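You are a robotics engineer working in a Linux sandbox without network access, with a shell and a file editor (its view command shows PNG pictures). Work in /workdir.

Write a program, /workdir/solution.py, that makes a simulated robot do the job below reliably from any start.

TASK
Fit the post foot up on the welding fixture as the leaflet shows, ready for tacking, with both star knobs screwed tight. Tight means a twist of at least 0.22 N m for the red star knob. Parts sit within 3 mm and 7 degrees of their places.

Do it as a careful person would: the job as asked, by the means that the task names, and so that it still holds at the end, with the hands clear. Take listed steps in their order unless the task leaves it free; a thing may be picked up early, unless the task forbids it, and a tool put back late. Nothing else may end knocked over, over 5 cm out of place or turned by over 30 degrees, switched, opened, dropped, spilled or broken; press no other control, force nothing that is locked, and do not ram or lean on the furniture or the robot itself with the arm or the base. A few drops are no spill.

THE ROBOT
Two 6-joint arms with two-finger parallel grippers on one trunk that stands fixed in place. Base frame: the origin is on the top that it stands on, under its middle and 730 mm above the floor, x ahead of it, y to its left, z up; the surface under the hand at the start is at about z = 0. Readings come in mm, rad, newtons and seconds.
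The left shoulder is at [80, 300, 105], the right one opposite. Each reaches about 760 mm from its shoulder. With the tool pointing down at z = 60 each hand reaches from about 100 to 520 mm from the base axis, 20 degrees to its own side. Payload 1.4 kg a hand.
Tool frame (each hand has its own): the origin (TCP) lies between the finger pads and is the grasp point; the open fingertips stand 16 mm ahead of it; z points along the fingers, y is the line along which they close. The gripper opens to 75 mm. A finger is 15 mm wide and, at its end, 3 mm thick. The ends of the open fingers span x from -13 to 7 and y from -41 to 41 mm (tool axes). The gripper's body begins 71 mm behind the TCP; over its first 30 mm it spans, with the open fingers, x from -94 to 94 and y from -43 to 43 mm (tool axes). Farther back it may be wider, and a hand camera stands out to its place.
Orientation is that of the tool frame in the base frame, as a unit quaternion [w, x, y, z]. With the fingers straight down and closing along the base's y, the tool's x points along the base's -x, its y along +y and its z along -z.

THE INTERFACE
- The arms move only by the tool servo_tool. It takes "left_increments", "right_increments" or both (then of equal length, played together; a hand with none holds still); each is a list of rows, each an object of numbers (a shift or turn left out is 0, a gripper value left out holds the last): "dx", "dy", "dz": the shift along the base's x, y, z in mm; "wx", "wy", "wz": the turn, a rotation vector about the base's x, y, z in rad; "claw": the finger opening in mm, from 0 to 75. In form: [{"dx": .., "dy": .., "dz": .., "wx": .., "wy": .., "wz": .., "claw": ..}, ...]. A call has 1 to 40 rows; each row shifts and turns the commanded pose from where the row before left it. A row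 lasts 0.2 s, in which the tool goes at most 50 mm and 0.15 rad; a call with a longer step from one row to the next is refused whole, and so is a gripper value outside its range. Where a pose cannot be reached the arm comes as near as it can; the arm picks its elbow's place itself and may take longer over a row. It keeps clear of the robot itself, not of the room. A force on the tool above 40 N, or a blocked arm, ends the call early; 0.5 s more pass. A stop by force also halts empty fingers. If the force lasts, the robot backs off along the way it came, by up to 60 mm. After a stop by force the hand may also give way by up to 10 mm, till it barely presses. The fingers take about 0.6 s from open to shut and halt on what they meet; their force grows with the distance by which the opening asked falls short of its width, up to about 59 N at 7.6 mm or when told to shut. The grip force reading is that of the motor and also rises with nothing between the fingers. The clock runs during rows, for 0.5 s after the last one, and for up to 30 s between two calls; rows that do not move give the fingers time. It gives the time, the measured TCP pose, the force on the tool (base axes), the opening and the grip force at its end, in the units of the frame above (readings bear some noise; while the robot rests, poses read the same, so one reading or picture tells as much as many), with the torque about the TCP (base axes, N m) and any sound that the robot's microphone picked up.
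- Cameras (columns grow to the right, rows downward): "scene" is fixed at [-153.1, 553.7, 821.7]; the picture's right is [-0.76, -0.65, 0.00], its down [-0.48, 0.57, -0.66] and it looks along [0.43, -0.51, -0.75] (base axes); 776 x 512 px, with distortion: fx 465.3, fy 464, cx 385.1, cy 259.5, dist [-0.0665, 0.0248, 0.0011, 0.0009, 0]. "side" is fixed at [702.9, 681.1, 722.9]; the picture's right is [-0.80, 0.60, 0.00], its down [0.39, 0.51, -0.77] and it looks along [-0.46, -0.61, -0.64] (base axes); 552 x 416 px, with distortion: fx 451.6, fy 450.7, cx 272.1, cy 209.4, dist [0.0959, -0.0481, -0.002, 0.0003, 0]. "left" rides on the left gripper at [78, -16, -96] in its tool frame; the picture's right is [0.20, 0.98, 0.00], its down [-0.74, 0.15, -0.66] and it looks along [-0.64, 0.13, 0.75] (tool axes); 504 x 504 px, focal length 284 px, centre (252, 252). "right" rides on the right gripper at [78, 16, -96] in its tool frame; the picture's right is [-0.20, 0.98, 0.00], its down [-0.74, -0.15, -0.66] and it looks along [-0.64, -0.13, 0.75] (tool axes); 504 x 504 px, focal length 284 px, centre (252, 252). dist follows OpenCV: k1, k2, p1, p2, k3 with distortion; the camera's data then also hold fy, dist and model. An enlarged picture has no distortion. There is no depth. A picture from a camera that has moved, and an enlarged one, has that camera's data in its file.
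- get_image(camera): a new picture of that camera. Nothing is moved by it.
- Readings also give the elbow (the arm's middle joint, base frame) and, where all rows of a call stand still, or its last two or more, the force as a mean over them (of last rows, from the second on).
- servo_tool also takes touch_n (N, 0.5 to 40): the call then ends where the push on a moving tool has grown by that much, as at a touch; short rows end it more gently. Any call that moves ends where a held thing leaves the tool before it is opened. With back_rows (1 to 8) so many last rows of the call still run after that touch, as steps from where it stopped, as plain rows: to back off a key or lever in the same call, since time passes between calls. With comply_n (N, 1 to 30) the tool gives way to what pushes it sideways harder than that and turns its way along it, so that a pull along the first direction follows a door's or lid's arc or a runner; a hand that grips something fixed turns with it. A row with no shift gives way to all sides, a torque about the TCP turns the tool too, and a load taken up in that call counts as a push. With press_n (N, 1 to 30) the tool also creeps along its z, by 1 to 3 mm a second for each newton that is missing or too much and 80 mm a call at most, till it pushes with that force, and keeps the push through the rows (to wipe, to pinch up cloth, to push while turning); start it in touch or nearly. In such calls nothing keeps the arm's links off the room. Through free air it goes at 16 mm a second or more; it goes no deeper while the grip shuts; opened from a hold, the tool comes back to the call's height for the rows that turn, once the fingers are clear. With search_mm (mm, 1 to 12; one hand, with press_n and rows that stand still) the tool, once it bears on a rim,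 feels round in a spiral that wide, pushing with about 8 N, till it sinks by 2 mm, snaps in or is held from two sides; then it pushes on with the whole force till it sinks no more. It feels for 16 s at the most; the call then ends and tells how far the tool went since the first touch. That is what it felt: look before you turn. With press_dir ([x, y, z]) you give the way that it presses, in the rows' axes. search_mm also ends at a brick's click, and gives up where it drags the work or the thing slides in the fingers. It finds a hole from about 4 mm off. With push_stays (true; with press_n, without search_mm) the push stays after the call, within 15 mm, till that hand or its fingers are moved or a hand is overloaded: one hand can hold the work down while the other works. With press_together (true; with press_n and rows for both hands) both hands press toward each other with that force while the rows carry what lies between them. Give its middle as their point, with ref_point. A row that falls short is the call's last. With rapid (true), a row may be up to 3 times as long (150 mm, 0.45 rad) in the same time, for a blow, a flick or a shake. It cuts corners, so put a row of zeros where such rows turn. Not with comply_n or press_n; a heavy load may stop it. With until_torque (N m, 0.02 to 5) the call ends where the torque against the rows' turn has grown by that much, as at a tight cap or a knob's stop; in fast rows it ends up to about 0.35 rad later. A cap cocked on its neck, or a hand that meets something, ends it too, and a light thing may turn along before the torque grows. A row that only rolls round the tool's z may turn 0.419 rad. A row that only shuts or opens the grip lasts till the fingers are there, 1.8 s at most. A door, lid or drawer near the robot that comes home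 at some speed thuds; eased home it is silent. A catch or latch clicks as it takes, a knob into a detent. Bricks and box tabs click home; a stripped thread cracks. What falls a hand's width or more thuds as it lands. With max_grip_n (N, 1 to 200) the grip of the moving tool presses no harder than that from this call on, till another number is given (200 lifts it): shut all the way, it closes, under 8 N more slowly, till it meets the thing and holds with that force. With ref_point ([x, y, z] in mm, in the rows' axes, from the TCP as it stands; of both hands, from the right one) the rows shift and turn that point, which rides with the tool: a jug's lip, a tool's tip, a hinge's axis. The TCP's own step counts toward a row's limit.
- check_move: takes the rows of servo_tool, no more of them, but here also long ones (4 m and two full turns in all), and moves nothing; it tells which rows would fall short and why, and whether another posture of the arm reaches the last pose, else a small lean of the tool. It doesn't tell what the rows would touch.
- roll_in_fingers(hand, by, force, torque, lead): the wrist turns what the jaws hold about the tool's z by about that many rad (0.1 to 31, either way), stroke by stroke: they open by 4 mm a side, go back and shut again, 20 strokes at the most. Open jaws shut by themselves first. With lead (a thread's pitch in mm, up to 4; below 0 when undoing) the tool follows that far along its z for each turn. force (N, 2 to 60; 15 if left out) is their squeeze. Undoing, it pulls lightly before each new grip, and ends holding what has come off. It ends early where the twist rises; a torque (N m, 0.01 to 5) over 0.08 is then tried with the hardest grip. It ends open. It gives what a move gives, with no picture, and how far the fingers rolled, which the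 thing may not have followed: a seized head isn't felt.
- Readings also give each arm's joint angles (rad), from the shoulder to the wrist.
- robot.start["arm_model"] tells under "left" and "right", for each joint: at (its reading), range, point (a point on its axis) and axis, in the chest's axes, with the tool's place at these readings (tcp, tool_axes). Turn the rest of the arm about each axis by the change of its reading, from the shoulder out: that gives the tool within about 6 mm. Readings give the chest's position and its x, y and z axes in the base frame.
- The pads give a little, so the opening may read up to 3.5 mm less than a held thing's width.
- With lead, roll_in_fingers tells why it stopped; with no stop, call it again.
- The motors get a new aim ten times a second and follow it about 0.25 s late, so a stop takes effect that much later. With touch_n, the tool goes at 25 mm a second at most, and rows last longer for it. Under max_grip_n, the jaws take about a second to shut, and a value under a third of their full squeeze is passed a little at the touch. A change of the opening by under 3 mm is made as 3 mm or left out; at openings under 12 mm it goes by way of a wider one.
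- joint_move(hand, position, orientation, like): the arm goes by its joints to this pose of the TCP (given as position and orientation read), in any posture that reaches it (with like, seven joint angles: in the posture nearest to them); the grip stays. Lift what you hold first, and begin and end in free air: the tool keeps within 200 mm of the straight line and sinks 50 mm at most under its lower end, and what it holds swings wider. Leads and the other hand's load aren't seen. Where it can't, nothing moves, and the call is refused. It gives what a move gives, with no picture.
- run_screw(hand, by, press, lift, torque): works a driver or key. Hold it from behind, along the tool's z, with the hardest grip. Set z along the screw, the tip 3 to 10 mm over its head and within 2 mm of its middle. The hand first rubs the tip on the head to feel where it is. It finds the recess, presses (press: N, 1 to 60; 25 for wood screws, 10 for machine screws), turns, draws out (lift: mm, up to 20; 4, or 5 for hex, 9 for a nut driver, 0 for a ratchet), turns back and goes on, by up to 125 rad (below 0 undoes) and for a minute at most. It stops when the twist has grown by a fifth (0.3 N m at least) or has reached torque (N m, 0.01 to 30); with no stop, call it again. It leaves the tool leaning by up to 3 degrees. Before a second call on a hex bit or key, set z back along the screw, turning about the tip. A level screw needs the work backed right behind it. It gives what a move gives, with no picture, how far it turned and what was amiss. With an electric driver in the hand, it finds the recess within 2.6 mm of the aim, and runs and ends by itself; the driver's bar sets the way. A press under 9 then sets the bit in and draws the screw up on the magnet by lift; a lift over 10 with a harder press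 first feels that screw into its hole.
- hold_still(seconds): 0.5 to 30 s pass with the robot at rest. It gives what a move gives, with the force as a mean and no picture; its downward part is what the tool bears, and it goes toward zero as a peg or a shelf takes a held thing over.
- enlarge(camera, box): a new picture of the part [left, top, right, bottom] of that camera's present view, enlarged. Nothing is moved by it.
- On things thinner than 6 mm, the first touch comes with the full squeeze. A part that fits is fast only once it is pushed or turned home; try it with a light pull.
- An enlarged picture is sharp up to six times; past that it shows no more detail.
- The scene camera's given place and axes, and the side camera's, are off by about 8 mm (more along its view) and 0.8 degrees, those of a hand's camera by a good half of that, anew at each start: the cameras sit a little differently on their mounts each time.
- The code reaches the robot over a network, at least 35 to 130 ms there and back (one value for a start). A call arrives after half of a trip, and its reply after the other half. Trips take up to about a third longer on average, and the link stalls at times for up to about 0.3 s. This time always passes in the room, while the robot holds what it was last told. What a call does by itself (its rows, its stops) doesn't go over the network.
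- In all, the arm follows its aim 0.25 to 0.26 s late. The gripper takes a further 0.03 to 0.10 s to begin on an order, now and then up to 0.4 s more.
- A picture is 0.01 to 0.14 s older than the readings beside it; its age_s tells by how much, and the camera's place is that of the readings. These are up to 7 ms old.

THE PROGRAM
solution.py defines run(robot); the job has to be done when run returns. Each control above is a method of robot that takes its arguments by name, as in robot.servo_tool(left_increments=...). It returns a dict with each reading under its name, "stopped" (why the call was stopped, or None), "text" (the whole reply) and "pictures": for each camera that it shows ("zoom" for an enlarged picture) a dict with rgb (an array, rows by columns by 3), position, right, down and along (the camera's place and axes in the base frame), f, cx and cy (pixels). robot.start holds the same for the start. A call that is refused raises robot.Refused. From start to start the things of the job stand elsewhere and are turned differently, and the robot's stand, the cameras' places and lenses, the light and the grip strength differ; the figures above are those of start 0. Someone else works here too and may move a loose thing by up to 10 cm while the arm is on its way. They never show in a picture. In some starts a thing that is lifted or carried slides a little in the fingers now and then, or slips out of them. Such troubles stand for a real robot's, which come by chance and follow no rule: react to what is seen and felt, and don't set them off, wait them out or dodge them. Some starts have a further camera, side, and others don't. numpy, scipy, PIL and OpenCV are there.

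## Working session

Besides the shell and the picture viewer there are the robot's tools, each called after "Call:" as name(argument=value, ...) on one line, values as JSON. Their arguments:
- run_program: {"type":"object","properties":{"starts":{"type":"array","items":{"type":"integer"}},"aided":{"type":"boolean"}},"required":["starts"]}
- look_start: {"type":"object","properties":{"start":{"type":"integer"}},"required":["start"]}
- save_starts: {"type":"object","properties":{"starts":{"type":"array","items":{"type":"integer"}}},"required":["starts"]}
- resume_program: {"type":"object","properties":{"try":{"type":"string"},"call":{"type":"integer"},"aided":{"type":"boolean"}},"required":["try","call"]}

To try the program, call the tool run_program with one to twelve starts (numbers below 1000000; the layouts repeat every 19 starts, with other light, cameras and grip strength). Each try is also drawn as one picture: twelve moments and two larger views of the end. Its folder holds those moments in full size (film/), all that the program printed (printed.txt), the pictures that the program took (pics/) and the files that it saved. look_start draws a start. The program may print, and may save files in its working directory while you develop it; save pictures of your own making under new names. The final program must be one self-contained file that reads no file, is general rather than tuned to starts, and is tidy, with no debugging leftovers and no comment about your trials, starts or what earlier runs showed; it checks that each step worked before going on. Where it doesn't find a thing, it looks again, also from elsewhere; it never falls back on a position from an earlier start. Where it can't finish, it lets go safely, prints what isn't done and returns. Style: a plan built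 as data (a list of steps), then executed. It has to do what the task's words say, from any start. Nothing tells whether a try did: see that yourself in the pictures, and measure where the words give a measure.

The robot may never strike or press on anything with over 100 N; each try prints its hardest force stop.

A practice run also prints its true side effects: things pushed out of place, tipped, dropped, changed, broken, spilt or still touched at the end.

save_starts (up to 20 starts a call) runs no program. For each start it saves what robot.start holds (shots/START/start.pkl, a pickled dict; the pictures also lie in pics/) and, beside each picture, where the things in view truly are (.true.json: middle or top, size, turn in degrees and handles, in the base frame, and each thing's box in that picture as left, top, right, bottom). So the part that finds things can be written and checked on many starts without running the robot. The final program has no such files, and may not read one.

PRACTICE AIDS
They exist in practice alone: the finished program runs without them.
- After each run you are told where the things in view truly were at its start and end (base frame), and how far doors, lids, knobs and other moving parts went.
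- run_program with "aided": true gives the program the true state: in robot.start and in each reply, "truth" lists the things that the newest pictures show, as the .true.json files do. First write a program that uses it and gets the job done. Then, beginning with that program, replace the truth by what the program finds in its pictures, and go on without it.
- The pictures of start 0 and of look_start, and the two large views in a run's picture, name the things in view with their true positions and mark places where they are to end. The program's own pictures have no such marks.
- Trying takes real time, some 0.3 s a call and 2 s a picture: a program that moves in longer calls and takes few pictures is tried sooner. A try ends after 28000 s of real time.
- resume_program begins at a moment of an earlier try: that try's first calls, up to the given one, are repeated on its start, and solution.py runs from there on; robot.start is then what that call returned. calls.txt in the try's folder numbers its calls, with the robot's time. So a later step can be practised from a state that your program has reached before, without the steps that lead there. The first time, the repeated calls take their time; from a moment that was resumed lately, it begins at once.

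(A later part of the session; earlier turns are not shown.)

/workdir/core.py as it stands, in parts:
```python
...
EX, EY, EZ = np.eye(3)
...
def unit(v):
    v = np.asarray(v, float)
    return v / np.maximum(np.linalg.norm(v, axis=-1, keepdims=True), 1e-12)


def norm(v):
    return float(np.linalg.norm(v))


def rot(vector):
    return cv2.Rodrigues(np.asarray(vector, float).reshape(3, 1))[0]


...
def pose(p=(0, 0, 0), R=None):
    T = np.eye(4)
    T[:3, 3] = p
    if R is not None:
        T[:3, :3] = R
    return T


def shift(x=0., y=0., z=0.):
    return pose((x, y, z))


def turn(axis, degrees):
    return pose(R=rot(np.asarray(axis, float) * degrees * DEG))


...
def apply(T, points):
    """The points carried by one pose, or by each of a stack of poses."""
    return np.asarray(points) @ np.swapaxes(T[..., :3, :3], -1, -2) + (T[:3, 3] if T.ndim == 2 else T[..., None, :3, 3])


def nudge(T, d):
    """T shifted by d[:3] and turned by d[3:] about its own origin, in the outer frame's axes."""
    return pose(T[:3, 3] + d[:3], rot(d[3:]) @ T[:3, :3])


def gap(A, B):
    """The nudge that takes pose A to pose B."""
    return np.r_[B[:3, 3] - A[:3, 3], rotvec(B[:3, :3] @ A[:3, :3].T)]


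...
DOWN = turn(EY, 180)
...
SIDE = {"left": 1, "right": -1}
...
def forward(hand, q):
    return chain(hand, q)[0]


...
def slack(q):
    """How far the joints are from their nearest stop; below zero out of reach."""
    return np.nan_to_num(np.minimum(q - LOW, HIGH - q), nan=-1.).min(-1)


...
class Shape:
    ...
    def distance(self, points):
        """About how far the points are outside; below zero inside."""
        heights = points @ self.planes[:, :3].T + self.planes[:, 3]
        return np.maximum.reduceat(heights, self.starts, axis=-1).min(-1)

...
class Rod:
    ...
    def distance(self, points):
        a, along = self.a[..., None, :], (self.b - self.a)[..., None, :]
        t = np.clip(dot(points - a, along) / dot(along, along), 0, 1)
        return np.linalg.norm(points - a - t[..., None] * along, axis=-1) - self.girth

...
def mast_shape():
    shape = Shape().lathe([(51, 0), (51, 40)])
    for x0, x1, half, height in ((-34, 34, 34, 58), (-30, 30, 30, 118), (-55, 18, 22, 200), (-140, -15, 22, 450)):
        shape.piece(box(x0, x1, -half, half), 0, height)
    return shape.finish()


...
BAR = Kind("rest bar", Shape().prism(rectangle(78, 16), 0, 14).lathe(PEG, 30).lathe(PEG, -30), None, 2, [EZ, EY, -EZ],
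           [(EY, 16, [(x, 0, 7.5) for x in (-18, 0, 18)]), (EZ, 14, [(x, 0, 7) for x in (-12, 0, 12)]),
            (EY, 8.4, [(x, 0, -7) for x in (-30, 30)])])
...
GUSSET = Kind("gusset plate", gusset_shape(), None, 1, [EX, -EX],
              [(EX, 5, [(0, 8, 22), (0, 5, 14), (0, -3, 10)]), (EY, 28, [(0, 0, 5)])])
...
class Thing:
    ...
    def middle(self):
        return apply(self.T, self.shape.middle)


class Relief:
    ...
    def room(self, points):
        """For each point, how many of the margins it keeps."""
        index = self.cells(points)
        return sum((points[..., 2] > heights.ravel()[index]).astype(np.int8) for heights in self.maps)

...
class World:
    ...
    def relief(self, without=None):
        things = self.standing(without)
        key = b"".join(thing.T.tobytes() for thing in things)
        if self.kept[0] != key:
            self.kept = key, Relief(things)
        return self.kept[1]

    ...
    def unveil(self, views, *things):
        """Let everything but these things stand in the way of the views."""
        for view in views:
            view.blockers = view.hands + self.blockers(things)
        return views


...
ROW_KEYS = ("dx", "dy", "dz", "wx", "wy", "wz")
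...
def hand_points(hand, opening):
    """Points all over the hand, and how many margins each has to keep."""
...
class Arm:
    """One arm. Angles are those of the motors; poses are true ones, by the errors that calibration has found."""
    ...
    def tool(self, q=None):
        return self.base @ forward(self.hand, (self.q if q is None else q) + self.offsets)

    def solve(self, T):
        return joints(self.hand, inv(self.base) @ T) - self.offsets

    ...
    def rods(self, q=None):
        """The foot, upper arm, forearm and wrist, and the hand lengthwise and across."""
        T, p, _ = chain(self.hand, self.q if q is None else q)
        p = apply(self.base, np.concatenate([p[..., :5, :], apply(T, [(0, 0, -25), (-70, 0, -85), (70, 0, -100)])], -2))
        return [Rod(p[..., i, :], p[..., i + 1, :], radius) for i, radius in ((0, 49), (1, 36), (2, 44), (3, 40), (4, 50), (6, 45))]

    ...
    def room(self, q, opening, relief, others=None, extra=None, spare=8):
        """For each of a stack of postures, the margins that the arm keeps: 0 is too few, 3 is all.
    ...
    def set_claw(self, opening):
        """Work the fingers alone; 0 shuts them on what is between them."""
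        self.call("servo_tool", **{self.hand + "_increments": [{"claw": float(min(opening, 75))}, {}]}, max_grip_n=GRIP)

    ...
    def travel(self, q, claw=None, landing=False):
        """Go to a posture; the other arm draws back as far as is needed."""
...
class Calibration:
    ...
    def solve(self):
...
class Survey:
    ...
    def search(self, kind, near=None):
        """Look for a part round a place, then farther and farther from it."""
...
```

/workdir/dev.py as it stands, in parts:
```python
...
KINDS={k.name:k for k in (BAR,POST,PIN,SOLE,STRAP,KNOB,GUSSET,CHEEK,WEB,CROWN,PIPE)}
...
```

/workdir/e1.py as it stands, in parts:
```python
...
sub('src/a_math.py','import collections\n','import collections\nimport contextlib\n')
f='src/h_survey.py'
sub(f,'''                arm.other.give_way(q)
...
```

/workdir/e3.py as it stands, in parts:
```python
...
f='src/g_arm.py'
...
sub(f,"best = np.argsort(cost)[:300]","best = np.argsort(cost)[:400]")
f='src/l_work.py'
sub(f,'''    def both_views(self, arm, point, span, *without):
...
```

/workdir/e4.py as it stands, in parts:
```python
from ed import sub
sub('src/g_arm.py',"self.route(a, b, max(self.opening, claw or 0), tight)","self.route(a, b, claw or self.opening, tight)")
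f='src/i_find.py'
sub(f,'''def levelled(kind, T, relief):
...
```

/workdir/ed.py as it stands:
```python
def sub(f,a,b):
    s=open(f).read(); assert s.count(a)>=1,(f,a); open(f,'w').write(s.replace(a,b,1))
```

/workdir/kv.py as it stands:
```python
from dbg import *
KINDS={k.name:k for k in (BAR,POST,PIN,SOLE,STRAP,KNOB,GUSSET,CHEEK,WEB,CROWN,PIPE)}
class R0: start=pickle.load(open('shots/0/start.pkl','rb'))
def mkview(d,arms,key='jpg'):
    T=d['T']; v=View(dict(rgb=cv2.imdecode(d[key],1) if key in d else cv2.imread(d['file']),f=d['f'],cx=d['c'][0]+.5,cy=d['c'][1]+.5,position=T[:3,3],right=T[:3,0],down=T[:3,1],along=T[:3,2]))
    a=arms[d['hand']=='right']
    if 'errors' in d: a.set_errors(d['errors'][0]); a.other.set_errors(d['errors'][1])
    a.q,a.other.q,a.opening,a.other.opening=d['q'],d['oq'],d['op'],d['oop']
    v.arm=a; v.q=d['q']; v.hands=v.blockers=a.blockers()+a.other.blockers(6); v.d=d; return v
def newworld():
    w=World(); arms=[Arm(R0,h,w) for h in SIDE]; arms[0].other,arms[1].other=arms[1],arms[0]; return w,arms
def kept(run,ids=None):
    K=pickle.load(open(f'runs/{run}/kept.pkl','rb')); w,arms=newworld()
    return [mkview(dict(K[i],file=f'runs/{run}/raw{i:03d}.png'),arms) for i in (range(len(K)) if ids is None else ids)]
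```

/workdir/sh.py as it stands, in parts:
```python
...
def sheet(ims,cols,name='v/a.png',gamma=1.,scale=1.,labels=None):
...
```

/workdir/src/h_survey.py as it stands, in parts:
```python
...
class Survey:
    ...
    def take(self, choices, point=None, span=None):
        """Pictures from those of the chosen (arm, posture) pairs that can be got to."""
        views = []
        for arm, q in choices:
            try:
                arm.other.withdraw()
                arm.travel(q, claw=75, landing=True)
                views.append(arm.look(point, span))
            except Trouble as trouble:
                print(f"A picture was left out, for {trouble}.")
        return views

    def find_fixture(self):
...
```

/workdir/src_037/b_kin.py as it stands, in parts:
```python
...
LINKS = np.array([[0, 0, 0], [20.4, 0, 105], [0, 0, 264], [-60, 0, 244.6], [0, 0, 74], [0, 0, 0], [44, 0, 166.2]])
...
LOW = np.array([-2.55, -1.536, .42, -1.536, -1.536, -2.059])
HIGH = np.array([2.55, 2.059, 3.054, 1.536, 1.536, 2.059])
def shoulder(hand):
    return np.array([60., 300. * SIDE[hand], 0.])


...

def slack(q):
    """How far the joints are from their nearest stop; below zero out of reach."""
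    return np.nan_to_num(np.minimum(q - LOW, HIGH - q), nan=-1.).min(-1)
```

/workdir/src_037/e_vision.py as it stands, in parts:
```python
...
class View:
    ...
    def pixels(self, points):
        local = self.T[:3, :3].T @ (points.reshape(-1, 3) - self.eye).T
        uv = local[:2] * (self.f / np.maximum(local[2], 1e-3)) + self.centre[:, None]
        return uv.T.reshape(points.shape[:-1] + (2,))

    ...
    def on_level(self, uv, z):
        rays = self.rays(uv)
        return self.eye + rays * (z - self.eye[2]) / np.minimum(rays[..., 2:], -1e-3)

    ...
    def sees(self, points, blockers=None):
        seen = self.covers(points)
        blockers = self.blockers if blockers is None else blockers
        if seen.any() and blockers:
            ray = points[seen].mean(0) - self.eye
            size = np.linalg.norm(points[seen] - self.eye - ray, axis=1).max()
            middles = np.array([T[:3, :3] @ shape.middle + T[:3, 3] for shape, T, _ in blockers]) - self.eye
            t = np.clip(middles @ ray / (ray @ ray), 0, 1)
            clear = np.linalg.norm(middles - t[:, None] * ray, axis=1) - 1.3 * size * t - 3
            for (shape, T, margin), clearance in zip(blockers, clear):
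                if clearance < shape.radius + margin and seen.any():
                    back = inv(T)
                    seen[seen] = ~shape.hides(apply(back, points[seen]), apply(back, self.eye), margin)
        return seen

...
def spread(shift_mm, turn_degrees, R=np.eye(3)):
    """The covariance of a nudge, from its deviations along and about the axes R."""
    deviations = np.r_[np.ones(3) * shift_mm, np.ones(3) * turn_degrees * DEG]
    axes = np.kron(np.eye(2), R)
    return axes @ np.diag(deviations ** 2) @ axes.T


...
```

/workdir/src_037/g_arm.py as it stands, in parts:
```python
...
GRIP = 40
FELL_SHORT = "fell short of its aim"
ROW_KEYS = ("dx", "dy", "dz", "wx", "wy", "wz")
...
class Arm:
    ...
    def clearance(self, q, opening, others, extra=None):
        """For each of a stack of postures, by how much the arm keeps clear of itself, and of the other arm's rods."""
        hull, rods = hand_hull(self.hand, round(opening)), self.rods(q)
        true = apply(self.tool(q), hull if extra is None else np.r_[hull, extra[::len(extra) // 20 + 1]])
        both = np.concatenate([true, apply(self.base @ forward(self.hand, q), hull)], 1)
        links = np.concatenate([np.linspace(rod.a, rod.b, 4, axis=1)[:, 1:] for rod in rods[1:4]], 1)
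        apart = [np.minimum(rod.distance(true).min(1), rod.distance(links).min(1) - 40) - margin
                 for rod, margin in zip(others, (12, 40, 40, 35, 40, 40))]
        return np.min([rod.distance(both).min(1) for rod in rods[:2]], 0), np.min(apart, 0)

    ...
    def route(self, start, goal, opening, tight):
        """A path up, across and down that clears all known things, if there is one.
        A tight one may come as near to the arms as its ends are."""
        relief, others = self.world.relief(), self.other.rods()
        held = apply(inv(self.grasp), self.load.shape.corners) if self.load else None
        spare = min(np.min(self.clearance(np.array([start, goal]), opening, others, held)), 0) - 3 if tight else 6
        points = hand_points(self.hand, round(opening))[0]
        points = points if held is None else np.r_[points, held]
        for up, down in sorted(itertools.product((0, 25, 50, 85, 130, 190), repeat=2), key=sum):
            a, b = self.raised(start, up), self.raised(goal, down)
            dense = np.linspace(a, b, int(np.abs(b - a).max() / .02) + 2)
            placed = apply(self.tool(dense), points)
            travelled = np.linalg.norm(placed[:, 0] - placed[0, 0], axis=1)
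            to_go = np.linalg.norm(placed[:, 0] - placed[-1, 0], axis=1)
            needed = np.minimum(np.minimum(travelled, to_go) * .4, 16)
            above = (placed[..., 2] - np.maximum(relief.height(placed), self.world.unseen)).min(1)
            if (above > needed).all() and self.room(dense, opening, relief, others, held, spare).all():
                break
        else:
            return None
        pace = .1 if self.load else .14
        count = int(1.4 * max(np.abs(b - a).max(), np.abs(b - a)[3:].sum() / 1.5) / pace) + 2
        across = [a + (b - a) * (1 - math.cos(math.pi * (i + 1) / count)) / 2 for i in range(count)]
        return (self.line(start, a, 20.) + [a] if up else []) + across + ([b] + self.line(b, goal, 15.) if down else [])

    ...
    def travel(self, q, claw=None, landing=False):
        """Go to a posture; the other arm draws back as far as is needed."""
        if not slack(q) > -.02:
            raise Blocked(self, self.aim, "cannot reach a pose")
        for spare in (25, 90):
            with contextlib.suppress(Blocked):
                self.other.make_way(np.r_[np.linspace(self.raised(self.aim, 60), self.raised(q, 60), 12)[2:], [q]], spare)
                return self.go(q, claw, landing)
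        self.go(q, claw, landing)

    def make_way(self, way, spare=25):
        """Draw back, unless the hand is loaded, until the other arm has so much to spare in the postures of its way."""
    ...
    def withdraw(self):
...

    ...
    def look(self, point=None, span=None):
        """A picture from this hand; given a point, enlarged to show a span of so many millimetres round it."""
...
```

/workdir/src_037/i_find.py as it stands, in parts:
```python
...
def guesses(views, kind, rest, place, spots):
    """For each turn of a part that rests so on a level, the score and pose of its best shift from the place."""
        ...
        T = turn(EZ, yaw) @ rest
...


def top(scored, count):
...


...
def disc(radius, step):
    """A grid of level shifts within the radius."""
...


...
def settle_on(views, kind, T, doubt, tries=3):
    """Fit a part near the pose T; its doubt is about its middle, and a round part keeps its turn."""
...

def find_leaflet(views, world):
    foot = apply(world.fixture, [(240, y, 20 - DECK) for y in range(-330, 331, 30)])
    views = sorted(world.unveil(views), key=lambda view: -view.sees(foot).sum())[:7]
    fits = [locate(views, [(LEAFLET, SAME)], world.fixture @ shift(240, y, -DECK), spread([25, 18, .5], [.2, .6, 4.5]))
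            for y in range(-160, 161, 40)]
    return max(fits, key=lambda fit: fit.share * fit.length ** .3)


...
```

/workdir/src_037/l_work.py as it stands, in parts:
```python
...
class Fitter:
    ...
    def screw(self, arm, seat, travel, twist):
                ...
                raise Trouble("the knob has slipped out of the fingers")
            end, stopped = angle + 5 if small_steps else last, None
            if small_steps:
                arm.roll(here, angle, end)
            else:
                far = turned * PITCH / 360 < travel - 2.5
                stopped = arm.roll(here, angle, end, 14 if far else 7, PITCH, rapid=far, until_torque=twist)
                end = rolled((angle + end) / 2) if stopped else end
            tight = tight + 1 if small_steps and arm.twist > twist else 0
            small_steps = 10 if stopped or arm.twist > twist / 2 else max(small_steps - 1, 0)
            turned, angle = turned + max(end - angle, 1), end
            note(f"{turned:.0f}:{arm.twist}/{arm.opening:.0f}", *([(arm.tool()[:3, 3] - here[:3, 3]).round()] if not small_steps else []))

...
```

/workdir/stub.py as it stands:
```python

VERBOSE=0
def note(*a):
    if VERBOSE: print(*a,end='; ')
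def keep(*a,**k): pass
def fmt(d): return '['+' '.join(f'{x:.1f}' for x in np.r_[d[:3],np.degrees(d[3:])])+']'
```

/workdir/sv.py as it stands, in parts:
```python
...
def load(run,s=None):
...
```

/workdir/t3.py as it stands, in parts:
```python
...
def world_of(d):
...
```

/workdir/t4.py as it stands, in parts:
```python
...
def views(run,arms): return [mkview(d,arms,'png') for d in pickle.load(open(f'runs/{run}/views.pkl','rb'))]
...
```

```bash
cd /workdir && cat build.py && cat > x13.py <<'E'

import pickle,time
def note(*a): pass
def rows_for(hand,qs,T):
    rows=[]
    for t in forward(hand,np.array(qs)):
        d=gap(T,t); d=np.r_[d[:3].round(1),d[3:].round(4)]; rows.append(dict(zip(ROW_KEYS,d.tolist()))); T=nudge(T,d)
    return rows
def run(robot):
    w=World(); arms=[Arm(robot,h,w) for h in SIDE]; arms[0].other,arms[1].other=arms[1],arms[0]
    for a in arms: a.travel(a.home,landing=True)
    rng=np.random.default_rng(int(abs(robot.start['left_position'][0]*1000+robot.start['right_position'][1]*77))); out=[]
    for opening in (30,60):
      for a in arms: a.set_claw(opening)
      n=0
      while n<170:
        a=arms[n%2]; s=SIDE[a.hand]
        y=rng.uniform(0,420)*s if rng.random()<.8 else rng.uniform(-200,0)*s
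        T=shift(rng.uniform(20,150),y,rng.uniform(8,80))@pose(R=rot(np.r_[rng.normal(size=2)*.25,0]))@turn(EZ,rng.uniform(0,360))@DOWN
        away=unit([1,rng.uniform(-.6,.6),0])
        line=a.solve(np.array([pose(away*d)@T for d in np.linspace(140,0,30)]))
        ok=slack(line)>.03
        if not ok[:15].all() or np.abs(np.diff(line[ok],axis=0)).max()>.2: continue
        line=line[:int(np.argmin(np.r_[ok,False]))]
        if a.room(line[:1],opening,w.relief(),spare=25)[0]<3 or a.room(line[-1:],opening,w.relief(),spare=35)[0]==3: continue
        QA=np.r_[np.linspace(a.aim,line[0],11)[1:-1],line]
        try: r=robot.check_move(**{a.hand+'_increments':rows_for(a.hand,QA,a.command)})
        except robot.Refused as e: r={'text':'REFUSED '+str(e)}
        out.append((opening,a.hand,QA,a.other.aim,r['text'])); n+=1
    pickle.dump(out,open('checks.pkl','wb'))
E
python3 build.py g x13.py; python3 -c "import solution"
```

```text
import glob,sys
def build(extra=(),out='solution.py',upto='z'):
    fs=[f for f in sorted(glob.glob('src/*.py')) if f[4]<=upto]
    open(out,'w').write(''.join(open(f).read() for f in fs+list(extra)))
if __name__=='__main__':
    build(sys.argv[2:],upto=sys.argv[1]); build(['stub.py'],out='core.py')
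```

Call:
run_program(starts=[0,1], aided=true)

```text
start 0: the program ran to its end; ended at 54 s after 346 calls; force stops 0; side effects: none; picture: runs/038_start0/film.png
truly, at the start (base frame, mm): slotted sole plate middle [420.0, -320.0, 18.0], turned -90.0 degrees; crown plate middle [420.0, -460.0, 17.0], turned -90.0 degrees; socket pipe middle [402.0, -62.0, 43.0], turned -85.0 degrees; rest bar middle [190.0, 440.0, 14.0], turned -87.0 degrees; locating pin middle [576.0, 173.0, 24.0], turned -176.0 degrees; heel post middle [397.0, 32.0, 21.0], turned 91.0 degrees; clamp strap middle [485.0, 299.0, 6.0], turned -63.0 degrees; gusset plate middle [272.0, -479.0, 31.0], turned -90.0 degrees; cheek plate middle [272.0, -330.0, 40.0], turned -90.0 degrees; web plate middle [272.0, -408.0, 36.0], turned -90.0 degrees; rest bar middle [99.0, 24.0, 14.0], turned 115.0 degrees; locating pin middle [150.0, 321.0, 24.0], turned 100.0 degrees; heel post middle [364.0, 427.0, 21.0], turned 104.0 degrees; clamp strap middle [163.0, 111.0, 6.0], turned -154.0 degrees; gusset plate middle [328.0, -479.0, 31.0], turned -90.0 degrees; cheek plate middle [328.0, -330.0, 40.0], turned -90.0 degrees
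truly, at the end (base frame, mm): slotted sole plate middle [420.0, -320.0, 18.0], turned -90.0 degrees; crown plate middle [420.0, -460.0, 17.0], turned -90.0 degrees; socket pipe middle [402.0, -62.0, 43.0], turned -85.0 degrees; rest bar middle [190.0, 440.0, 14.0], turned -87.0 degrees; locating pin middle [576.0, 173.0, 24.0], turned -176.0 degrees; clamp strap middle [485.0, 299.0, 6.0], turned -63.0 degrees; gusset plate middle [272.0, -479.0, 31.0], turned -90.0 degrees; cheek plate middle [272.0, -330.0, 40.0], turned -90.0 degrees; web plate middle [272.0, -408.0, 36.0], turned -90.0 degrees; rest bar middle [99.0, 24.0, 14.0], turned 115.0 degrees; locating pin middle [150.0, 321.0, 24.0], turned 100.0 degrees; heel post middle [364.0, 427.0, 21.0], turned 104.0 degrees; clamp strap middle [163.0, 111.0, 6.0], turned -154.0 degrees; gusset plate middle [328.0, -479.0, 31.0], turned -90.0 degrees; cheek plate middle [328.0, -330.0, 40.0], turned -90.0 degrees; web plate middle [328.0, -408.0, 36.0], turned -90.0 degrees

start 1: the program ran to its end; ended at 43 s after 346 calls; force stops 0; side effects: none; picture: runs/038_start1/film.png
truly, at the start (base frame, mm): slotted sole plate middle [420.0, -320.0, 18.0], turned -90.0 degrees; crown plate middle [420.0, -460.0, 17.0], turned -90.0 degrees; socket pipe middle [449.0, -160.0, 43.0], turned -118.0 degrees; rest bar middle [147.0, 328.0, 14.0], turned 152.0 degrees; locating pin middle [181.0, -4.0, 24.0], turned -81.0 degrees; heel post middle [531.0, 271.0, 21.0], turned 177.0 degrees; clamp strap middle [427.0, 91.0, 8.0], turned 62.0 degrees; gusset plate middle [272.0, -479.0, 31.0], turned -90.0 degrees; cheek plate middle [272.0, -330.0, 40.0], turned -90.0 degrees; web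 plate middle [272.0, -408.0, 36.0], turned -90.0 degrees; rest bar middle [140.0, 105.0, 14.0], turned 32.0 degrees; locating pin middle [333.0, 117.0, 24.0], turned 31.0 degrees; heel post middle [478.0, 97.0, 21.0], turned 153.0 degrees; clamp strap middle [446.0, -45.0, 6.0], turned 114.0 degrees; gusset plate middle [328.0, -479.0, 31.0], turned -90.0 degrees; cheek plate middle [328.0, -330.0, 40.0], turned -90.0 degrees
truly, at the end (base frame, mm): slotted sole plate middle [420.0, -320.0, 18.0], turned -90.0 degrees; crown plate middle [420.0, -460.0, 17.0], turned -90.0 degrees; socket pipe middle [449.0, -160.0, 43.0], turned -118.0 degrees; rest bar middle [147.0, 328.0, 14.0], turned 152.0 degrees; locating pin middle [181.0, -4.0, 24.0], turned -81.0 degrees; heel post middle [531.0, 271.0, 21.0], turned 177.0 degrees; clamp strap middle [427.0, 91.0, 8.0], turned 62.0 degrees; gusset plate middle [272.0, -479.0, 31.0], turned -90.0 degrees; cheek plate middle [272.0, -330.0, 40.0], turned -90.0 degrees; web plate middle [272.0, -408.0, 36.0], turned -90.0 degrees; heel post middle [478.0, 97.0, 21.0], turned 153.0 degrees; clamp strap middle [446.0, -45.0, 6.0], turned 114.0 degrees; gusset plate middle [328.0, -479.0, 31.0], turned -90.0 degrees; cheek plate middle [328.0, -330.0, 40.0], turned -90.0 degrees; web plate middle [328.0, -408.0, 36.0], turned -90.0 degrees; red star knob middle [545.0, 180.0, 12.0], turned -178.0 degrees
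```

```bash
cd /workdir && cat > c9.py <<'E'
from kv import *
import re
w,arms=newworld(); A={a.hand:a for a in arms}
D=pickle.load(open('runs/038_start0/checks.pkl','rb'))+pickle.load(open('runs/038_start1/checks.pkl','rb'))
B=[];FREE=[]
for op,h,QA,qb,t in D:
    m=re.search(r'row (\d+): ([^;]*); short by ([\d.]+) mm and ([\d.]+)',t)
    if not m: FREE+=[(h,op,q) for q in QA[-5::2]]; continue
    k=int(m.group(1))-1
    if k<11 or 'body' not in m.group(2): continue
    kk=k-float(m.group(3))/4.83
    q=np.array([np.interp(kk,np.arange(len(QA)),QA[:,j]) for j in range(6)]); B.append((h,op,q)); FREE+=[(h,op,QA[k-3])]
def pts(b):
    a=A[b[0]]; P=hand_points(b[0],b[1])[0]; return P,apply(a.tool(b[2]),P)
def row(b):
    a=A[b[0]]; P,W=pts(b); rods=a.rods(b[2]); out=[]
    for nm,d in (('base',rods[0].distance(W)),('up',rods[1].distance(W)),('mast',mast_shape().distance(W)),('obase',a.other.rods(a.other.home)[0].distance(W))):
        out.append((round(d.min()),nm,P[d.argmin()].round(),(W[d.argmin()]*[1,SIDE[b[0]],1]).round()))
    return out
if __name__=='__main__':
    print(len(D),len(B),len(FREE))
    R=[min(row(b),key=lambda x:x[0]) for b in B]
    for nm in ('base','up','mast','obase'): print(nm,np.sort([r[0] for r in R if r[1]==nm]))
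    for b,r in zip(B,R):
        if r[0]>10: print(b[0][0],b[1],*r,(A[b[0]].tool(b[2])[:3,3]*[1,SIDE[b[0]],1]).round())
E
python3 c9.py | cut -c1-200 | head -90
```

```text
680 471 1095
base [-13 -13 -10  -9  -9  -9  -9  -8  -8  -8  -8  -8  -8  -8  -8  -7  -7  -7  -7  -7  -7  -6  -6  -6  -6  -6  -6  -6  -6  -5  -5  -5  -5  -5  -5  -5  -5  -5  -5  -5  -5  -5  -5  -5  -5  -4  -4  -4  -
  -4  -4  -4  -4  -4  -4  -4  -4  -4  -4  -4  -4  -4  -4  -3  -3  -3  -3  -3  -3  -3  -3  -3  -3  -3  -3  -3  -3  -3  -3  -3  -3  -3  -2  -2  -2  -2  -2  -2  -2  -2  -2  -2  -2  -2  -2  -2  -2  -2
  -2  -2  -2  -2  -1  -1  -1  -1  -1  -1  -1  -1  -1  -1  -1  -1  -1  -1  -1  -1  -1  -1  -1  -1  -1  -1   0   0   0   0   0   0   0   0   0   0   0   0   0   0   0   0   0   0   0   0   0   0   1
   1   1   1   1   1   1   1   1   1   1   1   1   1   2   2   2   2   2   2   2   2   2   2   2   2   2   2   2   2   2   3   3   3   3   3   3   3   3   3   3   3   3   3   3   3   3   4   4   4
   4   4   4   4   4   4   4   5   5   5   5   5   5   5   5   5   5   5   6   6   6   7   7   7   8   8   8   8   8   8   9   9  10  10  10  10  10  11  11  11  12  12  13  13  13  13  15  15  15
  16  16  17  17  18  18  19  19  21  21  22  22  22  23  24  25  25  25  26  27  27  27  27  28  28  29  29  29  30  30  32  33  34  34  35  35  38]
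up [-9 -9 -8 -8 -8 -7 -7 -7 -6 -6 -3 -3 -3 -2 -1 -1  0  0  0  0  0  0  1  1  2  2  2  3  3  3  3  3  4  5  5  6  8  8 11 13 14 23]
mast [-22 -22 -22 -21 -19 -19 -19 -18 -18 -18 -18 -17 -17 -17 -17 -16 -16 -16 -16 -16 -15 -15 -15 -14 -14 -14 -14 -14 -13 -13 -13 -13 -12 -12 -12 -12 -12 -12 -11 -11 -11 -11 -10 -10  -9  -9  -9  -9  -
  -9  -9  -9  -8  -8  -8  -8  -8  -8  -8  -8  -7  -7  -7  -7  -7  -7  -7  -7  -7  -7  -7  -6  -6  -6  -6  -6  -6  -6  -6  -6  -6  -6  -6  -5  -5  -5  -5  -5  -5  -5  -4  -4  -4  -4  -4  -4  -4  -4
  -4  -4  -4  -3  -3  -3  -3  -3  -3  -3  -2  -2  -2  -2  -2  -2  -2  -1  -1  -1   0   0   1   1   1   2   2   2   3   3   3   4   4   4   4   4   5   5   5   6   6   8   9  12  15  31  34]
obase [23 48]
r 30 27 base [ 85.  31. -87.] [125. 256. 148.] [ 99. 176.  55.]
r 30 15 mast [ 106.    9. -106.] [-24. -60.  54.] [  95. -147.   26.]
r 30 28 base [  87.    5. -123.] [110. 221.  79.] [184.  97.  35.]
r 30 27 base [  6. -33. -38.] [ 95. 213. 115.] [ 96. 185.  73.]
l 30 11 base [ 85. -31. -87.] [118. 256. 125.] [100. 179.  28.]
r 30 29 base [ 85.  31. -87.] [134. 250. 122.] [ 80. 167.  45.]
l 30 21 base [  4.  46. -78.] [ 77. 212.  95.] [109. 168.  22.]
l 30 13 base [  7.  34. -43.] [104. 230.  99.] [118. 216.  48.]
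r 30 11 base [  6. -33. -38.] [108. 235. 108.] [112. 216.  61.]
r 30 29 base [ -4. -46. -66.] [114. 222. 126.] [ 99. 178.  61.]
r 30 22 base [  9.  36. -54.] [ 66. 213. 126.] [ 98. 184.  76.]
r 60 18 base [ 12. -52. -64.] [ 93. 380. 107.] [131. 405.  38.]
r 60 12 mast [-98. -30. -64.] [ 37.  42. 129.] [ 51. 148.  73.]
r 60 17 base [ 12. -52. -64.] [ 92. 222. 119.] [102. 168.  56.]
r 60 19 base [-52. -48. -38.] [140. 265.  97.] [138. 206.  43.]
r 60 16 base [-86. -46. -90.] [112. 233.  96.] [ 98. 110.  47.]
r 60 33 base [  9.  51. -54.] [114. 213. 100.] [120. 176.  35.]
r 60 23 base [ 12. -52. -64.] [117. 230.  86.] [ 89. 179.  26.]
r 60 25 base [ 12.  52. -64.] [ 64. 206. 105.] [ 76. 152.  42.]
l 60 11 base [ 12.  52. -64.] [114. 241. 106.] [113. 186.  44.]
r 60 30 base [ 12. -52. -64.] [101. 210.  94.] [ 64. 161.  38.]
r 60 29 base [-12. -52. -57.] [ 97. 391. 108.] [132. 416.  43.]
r 60 12 base [-27. -52. -57.] [ 81. 377. 117.] [124. 417.  59.]
r 60 30 base [ 12. -52. -64.] [ 79. 395. 124.] [127. 406.  56.]
l 60 22 base [ 12.  52. -64.] [ 89. 214.  97.] [110. 176.  26.]
l 60 15 base [  71.   -1. -104.] [133. 314. 123.] [122. 409.  42.]
r 60 34 base [  8.  50. -48.] [102. 207. 110.] [111. 165.  55.]
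l 60 13 up [  87.   -5. -123.] [ 93. 331. 178.] [130. 417.  60.]
r 60 25 base [-27.  52. -57.] [ 99. 214. 104.] [142. 191.  38.]
r 60 11 up [ 101.   34. -106.] [101. 254. 183.] [130. 190.  51.]
r 60 34 base [-20. -46. -90.] [ 88. 202. 101.] [ 56. 130.  34.]
l 30 19 base [-18.  20.   0.] [125. 251.  63.] [129. 225.  57.]
l 30 31 mast [-94.  46. -78.] [46. 62. 89.] [ 94. 169.  33.]
l 30 17 base [-86.  46. -90.] [116. 235.  97.] [ 70. 132.  28.]
l 30 35 base [ 6. 18. 14.] [111. 217.  63.] [102. 196.  69.]
r 30 23 obase [-98. -37. -64.] [  84. -236.  132.] [  82. -163.   33.]
l 30 26 base [ 85. -31. -87.] [118. 241. 126.] [ 96. 165.  29.]
r 30 34 mast [ -88.  -32. -195.] [ 49.  56. 222.] [ 97. 172.  46.]
l 30 14 up [ 106.   -9. -106.] [ 40. 247. 190.] [ 94. 187.  63.]
l 30 32 base [-37. -46. -66.] [113. 383. 128.] [112. 408.  43.]
r 60 13 base [-27.  52. -57.] [118. 359. 108.] [132. 400.  38.]
r 60 22 base [  9. -51. -54.] [ 96. 218. 115.] [107. 176.  52.]
l 60 48 obase [-12. -52. -57.] [ 100. -208.  107.] [  86. -154.   53.]
r 60 28 base [-12.  52. -71.] [ 69. 203. 114.] [ 70. 147.  45.]
r 60 16 base [ 85.  31. -87.] [128. 273. 127.] [127. 181.  41.]
l 60 23 up [ 90.  -5. -87.] [ 55. 228. 156.] [126. 228.  52.]
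r 60 24 base [ 85.  31. -87.] [126. 254. 122.] [134. 164.  35.]
r 60 15 base [ 12. -52. -64.] [109. 236.  83.] [102. 175.  27.]
r 60 21 base [  6.  46. -33.] [121. 233. 105.] [138. 206.  57.]
r 60 25 base [ 90.   5. -87.] [136. 321. 139.] [133. 392.  36.]
r 60 13 base [ 85.  31. -87.] [129. 276. 104.] [125. 170.  38.]
l 60 27 base [  4. -52. -57.] [112. 221. 102.] [133. 181.  39.]
l 60 18 base [ 12.  52. -64.] [120. 237. 110.] [ 91. 167.  75.]
l 60 38 base [  6.  44. -29.] [ 82. 404. 104.] [118. 412.  66.]
r 60 15 base [ 90.   5. -87.] [126. 279. 131.] [133. 374.  50.]
r 60 27 base [  4. -52. -71.] [ 89. 210.  94.] [113. 158.  27.]
l 60 35 base [  9. -51. -54.] [ 84. 199. 102.] [ 77. 151.  44.]
r 60 12 base [ 90.   5. -87.] [126. 296. 124.] [121. 403.  59.]
l 60 13 base [ 12.  52. -64.] [ 95. 369.  84.] [143. 402.  25.]
```

```bash
cd /workdir && cat > c10.py <<'E'
from c9 import *
def boxd(W,hx,hy,H,cx=60):
    d=np.c_[np.abs(W[:,0]-cx)-hx,np.abs(np.abs(W[:,1])-300)-hy,W[:,2]-H]; return (np.linalg.norm(np.maximum(d,0),axis=1)+np.minimum(d.max(1),0)).min()
O=[b for b in B if min(r[0] for r in row(b))>8]; WO=[pts(b)[1] for b in O]; WF=[pts(b)[1] for b in FREE]
for H in (45,55,60,65,70,80):
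    print(H,np.percentile([boxd(W,38,102,H) for W in WO],[0,10,25,50,75,90,100]).round(),np.percentile([boxd(W,38,102,H) for W in WF],[0,1,2,5,10]).round())
print(np.sort([round(boxd(W,38,102,65)) for W in WO]))
E
python3 c10.py
```

```text
45 [-2. -1.  2.  7. 10. 14. 94.] [-7.  4.  7. 11. 15.]
55 [-4. -2. -1.  4.  7. 10. 89.] [-7.  2.  4.  7. 11.]
60 [-8. -2. -1.  2.  5.  9. 87.] [-7.  1.  2.  6. 10.]
65 [-11.  -3.  -2.   1.   5.   9.  85.] [-7. -0.  1.  4.  8.]
70 [-11.  -4.  -3.  -1.   4.   7.  84.] [-8. -2. -0.  2.  7.]
80 [-11.  -6.  -4.  -2.   3.   7.  81.] [-13.  -5.  -3.  -0.   5.]
[-11  -4  -4  -4  -3  -3  -3  -3  -3  -3  -3  -3  -2  -2  -2  -2  -2  -2  -2  -2  -2  -2  -2  -2  -2  -1  -1  -1  -1   0   0   0   0   1   1   1   1   1   1   1   2   2   3   3   3   3   3   4   4
   4   5   6   6   7   7   7   7   8   8   8   9   9   9   9   9  32  85]
```

```bash
cd /workdir && for s in 0 6 10 12 13 14 16 17 18; do grep -h "sweep" runs/037_start$s/notes.txt | sed 's/.*sweep/sweep/; s/; bear.*//' | awk -v s=$s '{n=length($0); print s, substr($0,1,16) " ... " substr($0,n>230?n-230:1)}'; done
```

```text
0 sweep -220 15; 1 ... 0. -1.]; 1108:0.08/29 [ 3. -0. -1.]; 1291:0.02/29 [ 4.  0. -2.]; 1474:0.02/29 [ 4.  0. -2.]; 1657:0.09/29 [ 4.  0. -1.]; 1840:0.03/29 [ 3. -0. -1.]; 2021:0.02/29 [ 3. -0. -1.]; 2203:0.36/29; 2208:0.39/29; 2213:0.49/29; 2218:0.59/29
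0 sweep -225 15; 1 ...  [0. 5. 0.]; 1842:0.08/29 [0. 4. 1.]; 2023:0.13/29 [0. 4. 0.]; STOP stopped in row 24 (right hand): the torque grew by the amount asked; the commanded pose is now the measured one; SHORT []; 2162:0.11/29; 2167:0.58/29; 2172:1.21/29
6 sweep -220 15; 1 ... .05/29 [ 0.  2. -1.]; 1291:0.05/29 [ 1.  2. -1.]; 1473:0.07/29 [-0.  2. -0.]; 1655:-0.01/29 [-0.  3. -0.]; 1838:0.06/29 [ 0.  3. -1.]; 2019:0.03/29 [ 0.  2. -1.]; 2201:0.31/29; 2206:0.44/29; 2211:0.36/29; 2216:0.59/29; 2221:0.61/29
6 sweep -230 10; 1 ...   0.]; 1829:0.06/29 [ 1. -1.  0.]; 2009:0.08/29 [ 0. -1.  1.]; STOP stopped in row 21 (right hand): the torque grew by the amount asked; the commanded pose is now the measured one; SHORT []; 2136:0.01/29; 2141:0.68/29; 2146:1.04/30
10 sweep -225 15; 1 ... 1. 0. 0.]; 1836:0.04/29 [1. 0. 0.]; 2016:0.06/29 [ 1.  0. -0.]; STOP stopped in row 28 (left hand): the torque grew by the amount asked; the commanded pose is now the measured one; SHORT []; 2194:-0.05/29; 2199:0.5/29; 2204:0.53/29
10 sweep -110 130;  ...   1.]; 1835:0.06/29 [ 2. -1.  1.]; 2017:0.12/29 [ 1. -2.  2.]; STOP stopped in row 20 (left hand): the torque grew by the amount asked; the commanded pose is now the measured one; SHORT []; 2134:-0.19/29; 2139:0.44/29; 2144:0.52/29
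12 sweep -80 160; 2 ...  [2. 0. 1.]; 1870:0.04/29 [2. 0. 2.]; 2052:0.04/29 [2. 0. 2.]; STOP stopped in row 26 (left hand): the torque grew by the amount asked; the commanded pose is now the measured one; SHORT []; 2212:-0.08/29; 2217:0.45/29; 2222:0.64/29
12 sweep -220 15; 1 ... -0.]; 1840:0.05/29 [-1.  5. -0.]; 2022:0.07/29 [-1.  5.  1.]; STOP stopped in row 23 (right hand): the torque grew by the amount asked; the commanded pose is now the measured one; SHORT []; 2161:-0.09/29; 2166:0.45/29; 2171:0.61/29
13 sweep -85 155; 2 ...  [3. 1. 1.]; 1863:0.02/29 [3. 1. 2.]; 2045:0.09/29 [3. 1. 2.]; STOP stopped in row 28 (left hand): the torque grew by the amount asked; the commanded pose is now the measured one; SHORT []; 2211:-0.09/29; 2216:0.47/29; 2221:0.49/29
13 sweep -220 15; 1 ... . 2. 1.]; 1842:0.03/29 [1. 2. 1.]; 2023:0.11/29 [ 0.  2. -0.]; STOP stopped in row 22 (right hand): the torque grew by the amount asked; the commanded pose is now the measured one; SHORT []; 2156:-0.17/29; 2161:0.45/29; 2166:0.5/29
14 sweep -230 15; 1 ... [2. 3. 0.]; 2138:0.11/29 [1. 2. 1.]; STOP stopped in row 12 (left hand): the torque grew by the amount asked; the commanded pose is now the measured one; SHORT []; 2206:0.04/29; 2211:0.46/29; 2216:0.4/29; 2221:0.52/29; 2226:0.61/29
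14 sweep -75 165; 2 ...   1.]; 1871:0.06/29 [ 1. -1.  2.]; 2052:0.09/29 [ 1. -1.  2.]; STOP stopped in row 15 (left hand): the torque grew by the amount asked; the commanded pose is now the measured one; SHORT []; 2132:-0.08/29; 2137:0.55/29; 2142:1.04/29
16 sweep -80 15; 75 ... .  0.]; 2191:0.13/29 [-2. -1.  1.]; STOP stopped in row 10 (left hand): the torque grew by the amount asked; the commanded pose is now the measured one; SHORT []; 2249:-0.03/29; 2254:0.39/29; 2259:0.36/29; 2264:0.46/29; 2269:0.5/29
16 sweep -125 120;  ...   1.]; 1700:0.07/29 [ 3. -0.  1.]; 1943:0.06/29 [ 2. -0.  2.]; STOP stopped in row 34 (left hand): the torque grew by the amount asked; the commanded pose is now the measured one; SHORT []; 2161:-0.24/29; 2166:0.43/29; 2171:0.49/29
17 sweep -115 125;  ... 101:0.04/29 [-0.  2.  1.]; 1284:0.07/29 [-1.  1.  0.]; 1468:0.06/29 [-1.  2.  1.]; 1651:0.05/29 [-0.  2.  0.]; 1834:0.06/29 [0. 2. 0.]; 2016:0.05/29 [-1.  1.  1.]; 2198:0.38/29; 2203:0.34/29; 2208:0.4/29; 2213:0.46/29; 2218:0.47/29
17 sweep -80 160; 2 ... 1866:0.1/29 [2. 1. 0.]; 2047:0.12/29 [1. 1. 1.]; STOP stopped in row 19 (left hand): the torque grew by the amount asked; the commanded pose is now the measured one; SHORT []; 2155:-0.23/29; 2160:0.39/29; 2165:0.47/29; 2170:0.53/29
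18 sweep -225 15; 1 ... ; 1473:0.02/29 [2. 1. 0.]; 1656:0.07/29 [ 2.  0. -0.]; 1838:0.06/29 [ 2.  0. -0.]; 2019:0.08/29 [2. 0. 0.]; 2200:0.27/29; 2205:0.26/29; 2210:0.32/29; 2215:0.34/29; 2220:0.4/29; 2225:0.37/29; 2230:0.38/29; 2235:0.52/29; 2240:0.55/29
18 sweep -65 170; 2 ...  -0.]; 1877:0.05/29 [ 3. -1. -1.]; 2058:0.11/29 [ 2. -1. -0.]; STOP stopped in row 20 (left hand): the torque grew by the amount asked; the commanded pose is now the measured one; SHORT []; 2167:-0.06/29; 2172:0.61/29; 2177:1.18/29
```

```bash
cd /workdir && cat ed.py && cat > e5.py <<'E'
from ed import sub
sub('src/b_kin.py','''def slack(q):
    """How far the joints are from their nearest stop; below zero out of reach."""
    return np.nan_to_num(np.minimum(q - LOW, HIGH - q), nan=-1.).min(-1)''','''def slack(q):
    """How far the joints are from their nearest stop, or the wrist from the foot's axis; below zero out of reach."""
    pitches = np.cumsum(q[..., 1:4], -1)
    wrist = LINKS[1, 0] + np.sin(pitches) @ LINKS[2:5, 2] + np.cos(pitches) @ LINKS[2:5, 0]
    return np.nan_to_num(np.minimum(np.minimum(q - LOW, HIGH - q).min(-1), (wrist - 45) / 300), nan=-1.)''')
sub('src/e_vision.py','''            t = np.clip(middles @ ray / (ray @ ray), 0, 1)
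            clear = np.linalg.norm(middles - t[:, None] * ray, axis=1) - 1.3 * size * t - 3
''','''            t = np.linspace(0, 1, 25)[:, None]
            clear = (np.linalg.norm(middles - t[..., None] * ray, axis=2) - size * t).min(0) - norm(ray) / 48
''')
sub('src/g_arm.py','''        return np.min([rod.distance(both).min(1) for rod in rods[:2]], 0), np.min(apart, 0)''',
'''        feet = (np.abs(np.abs(both) - shoulder("left")) - FOOT).max(2).min(1)
        return np.min([rod.distance(both).min(1) for rod in rods[:2]] + [feet], 0), np.min(apart, 0)''')
sub('src/g_arm.py','''FELL_SHORT =''','''FOOT = (38, 102, 67)  # half depth, half width and height of the room round an arm's foot that no hand may enter
FELL_SHORT =''')
sub('src/g_arm.py','''by how much the arm keeps clear of itself, and of''','''by how much the arm keeps clear of itself and the feet, and of''')
sub('src/g_arm.py','''            if (above > needed).all() and self.room(''','''            if (above > needed).all() and slack(dense).min() > min(slack(start), slack(goal), 0) - .01 and self.room(''')
sub('src/h_survey.py','''            try:
                arm.other.withdraw()
                arm.travel(q, claw=75, landing=True)
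                views.append(arm.look(point, span))
            except Trouble as trouble:
                print(f"A picture was left out, for {trouble}.")
''','''            with contextlib.suppress(Blocked):
                arm.other.withdraw()
            with contextlib.suppress(Blocked):
                arm.travel(q, claw=75, landing=True)
                views.append(arm.look(point, span))
''')
sub('src/l_work.py','''tight = tight + 1 if small_steps and arm.twist > twist else 0''','''tight = tight + 1 + (arm.twist > 1.25 * twist) if small_steps and arm.twist > twist else 0''')
sub('src/i_find.py','''def find_leaflet(''','''def rest_fits(view, kind, middle, relief):
    """Fits of a part in each of the ways it can rest, at the place where the view shows its middle."""
    ground = relief.ground(middle)
    for rest in kind.rests:
        place = np.r_[view.on_level(view.pixels(middle), ground + apply(rest, kind.shape.middle)[2])[:2], ground]
        for _, T in top(guesses([view], kind, rest, place, disc(14, 2.)), 2):
            yield settle_on([view], kind, T, spread([2.5, 2.5, 1.5], [1.5, 1.5, 5]))


def find_leaflet(''')
E
python3 e5.py; python3 build.py z; cat > t9.py <<'E'
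from t3 import *
import glob,re,time
for run in sorted(glob.glob('runs/03[47]_start*')):
    K=pickle.load(open(f'{run}/kept.pkl','rb')); _,arms=newworld(); out=[]
    for sh,i in re.findall(r'seen ([\d.]+) [^;]*; #(\d+)',open(run+'/notes.txt').read()):
        i=int(i); d=K[i]; nm,T=d['item'][0]; kind=KINDS[nm]
        if len(kind.rests)<2 or float(sh)<.35 or kind is GUSSET and abs(T[2,2])>.9: continue
        v=mkview(dict(d,file=f'{run}/raw{i:03d}.png'),arms); w=world_of(d)
        t=min([t for t in w.things if t.kind is kind],key=lambda t:norm(t.T[:3,3]-T[:3,3])); w.unveil([v],t); relief=w.relief(t)
        f0=settle_on([v],kind,T,spread(.5,.5)); m=lambda f:f.share+.08*math.log(f.length+1)
        F=list(rest_fits(v,kind,apply(T,kind.shape.middle),relief))
        same=lambda f: abs(f.T[2,2]-T[2,2])<.5 or kind.name in('clamp strap','socket pipe') and abs(f.T[2,2]+T[2,2])<.5
        b=max(F,key=m); o=max([f for f in F if not same(f)],key=m,default=b)
        if m(o)>m(f0)-.1 or kind is BAR or m(b)>m(f0)+.04: out.append(f'{i}:{nm.split()[1]} {T[2,2]:.1f} {f0.share:.2f} other{m(o)-m(f0):+.2f} best{m(b)-m(f0):+.2f}')
    print(run[5:],' | '.join(out),flush=True)
E
time python3 t9.py
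```

```text
def sub(f,a,b):
    s=open(f).read(); assert s.count(a)>=1,(f,a); open(f,'w').write(s.replace(a,b,1))
034_start1 4:bar 1.0 0.64 other+0.03 best+0.14
034_start11 6:bar 1.0 0.82 other-0.41 best-0.05 | 11:bar 1.0 0.73 other-0.18 best-0.00 | 14:bar 1.0 0.71 other-0.17 best+0.04 | 17:bar 1.0 0.74 other-0.20 best+0.01 | 18:bar 1.0 0.77 other-0.16 best-0.00 | 19:bar 1.0 0.68 other-0.10 best+0.00
034_start15 6:bar 1.0 0.73 other-0.12 best-0.03 | 15:bar 1.0 0.76 other-0.26 best+0.04
034_start2 6:bar 1.0 0.70 other-0.20 best-0.03 | 11:bar 1.0 0.66 other-0.07 best-0.01
034_start3 4:bar 1.0 0.74 other-0.15 best+0.08 | 14:bar 0.0 0.71 other-0.17 best+0.01 | 26:bar 0.9 0.73 other-0.30 best-0.30
034_start4 6:bar 1.0 0.56 other-0.13 best+0.04 | 7:bar 0.0 0.81 other-0.18 best+0.04 | 19:bar 1.0 0.61 other-0.27 best+0.05
034_start5 4:bar 1.0 0.61 other+0.03 best+0.15 | 9:bar 1.0 0.82 other-0.24 best-0.05
034_start7 4:bar 1.0 0.62 other-0.07 best+0.02 | 9:bar 1.0 0.56 other-0.00 best+0.15
034_start8 2:bar 1.0 0.78 other-0.08 best+0.05 | 7:bar 1.0 0.78 other-0.18 best-0.18 | 15:bar -0.0 0.76 other-0.04 best-0.00
034_start9 4:bar -1.0 0.64 other-0.02 best-0.02 | 12:bar 1.0 0.80 other-0.17 best-0.01
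037_start0 4:bar 1.0 0.68 other-0.18 best+0.02 | 9:bar 1.0 0.72 other-0.11 best+0.02 | 105:pipe 1.0 0.72 other-0.30 best+0.05
037_start10 4:bar 1.0 0.63 other-0.07 best+0.10 | 9:bar 0.0 0.68 other-0.28 best-0.00
037_start12 8:bar 1.0 0.72 other-0.16 best+0.04 | 13:bar 1.0 0.79 other-0.15 best+0.01
037_start13 4:bar 1.0 0.80 other-0.22 best-0.04 | 11:bar 1.0 0.63 other-0.10 best+0.06
037_start14 2:bar 1.0 0.73 other-0.08 best+0.12 | 7:bar -1.0 0.48 other+0.16 best+0.16
037_start16 4:bar 1.0 0.80 other-0.26 best+0.05 | 9:bar 1.0 0.62 other-0.12 best+0.01
037_start17 14:bar 1.0 0.74 other-0.23 best-0.01 | 25:bar -0.0 0.69 other-0.19 best+0.00
037_start18 2:bar 1.0 0.86 other-0.14 best-0.01 | 9:bar 1.0 0.82 other-0.19 best-0.00
037_start4 
037_start6 2:bar 1.0 0.76 other-0.23 best+0.02 | 7:bar 1.0 0.62 other-0.28 best+0.00 | 44:strap 1.0 0.76 other-0.32 best+0.13
real	1m8.584s
user	2m14.381s
sys	0m0.501s
```

```bash
cd /workdir && cat > t10.py <<'E'
from t3 import *
ims=[]
for run,i in (('034_start9',4),('034_start9',2),('034_start9',3),('034_start1',4),('034_start5',4),('034_start7',9),('034_start8',15),('037_start14',13)):
    v=kept(run,[i])[0]; nm,T=v.d['item'][0]
    ims.append(cv2.resize((255*(v.rgb/255.)**.7).astype(np.uint8),(336,336),interpolation=cv2.INTER_AREA))
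sheet(ims,4)
E
python3 t10.py
```

```text
(no output)
```

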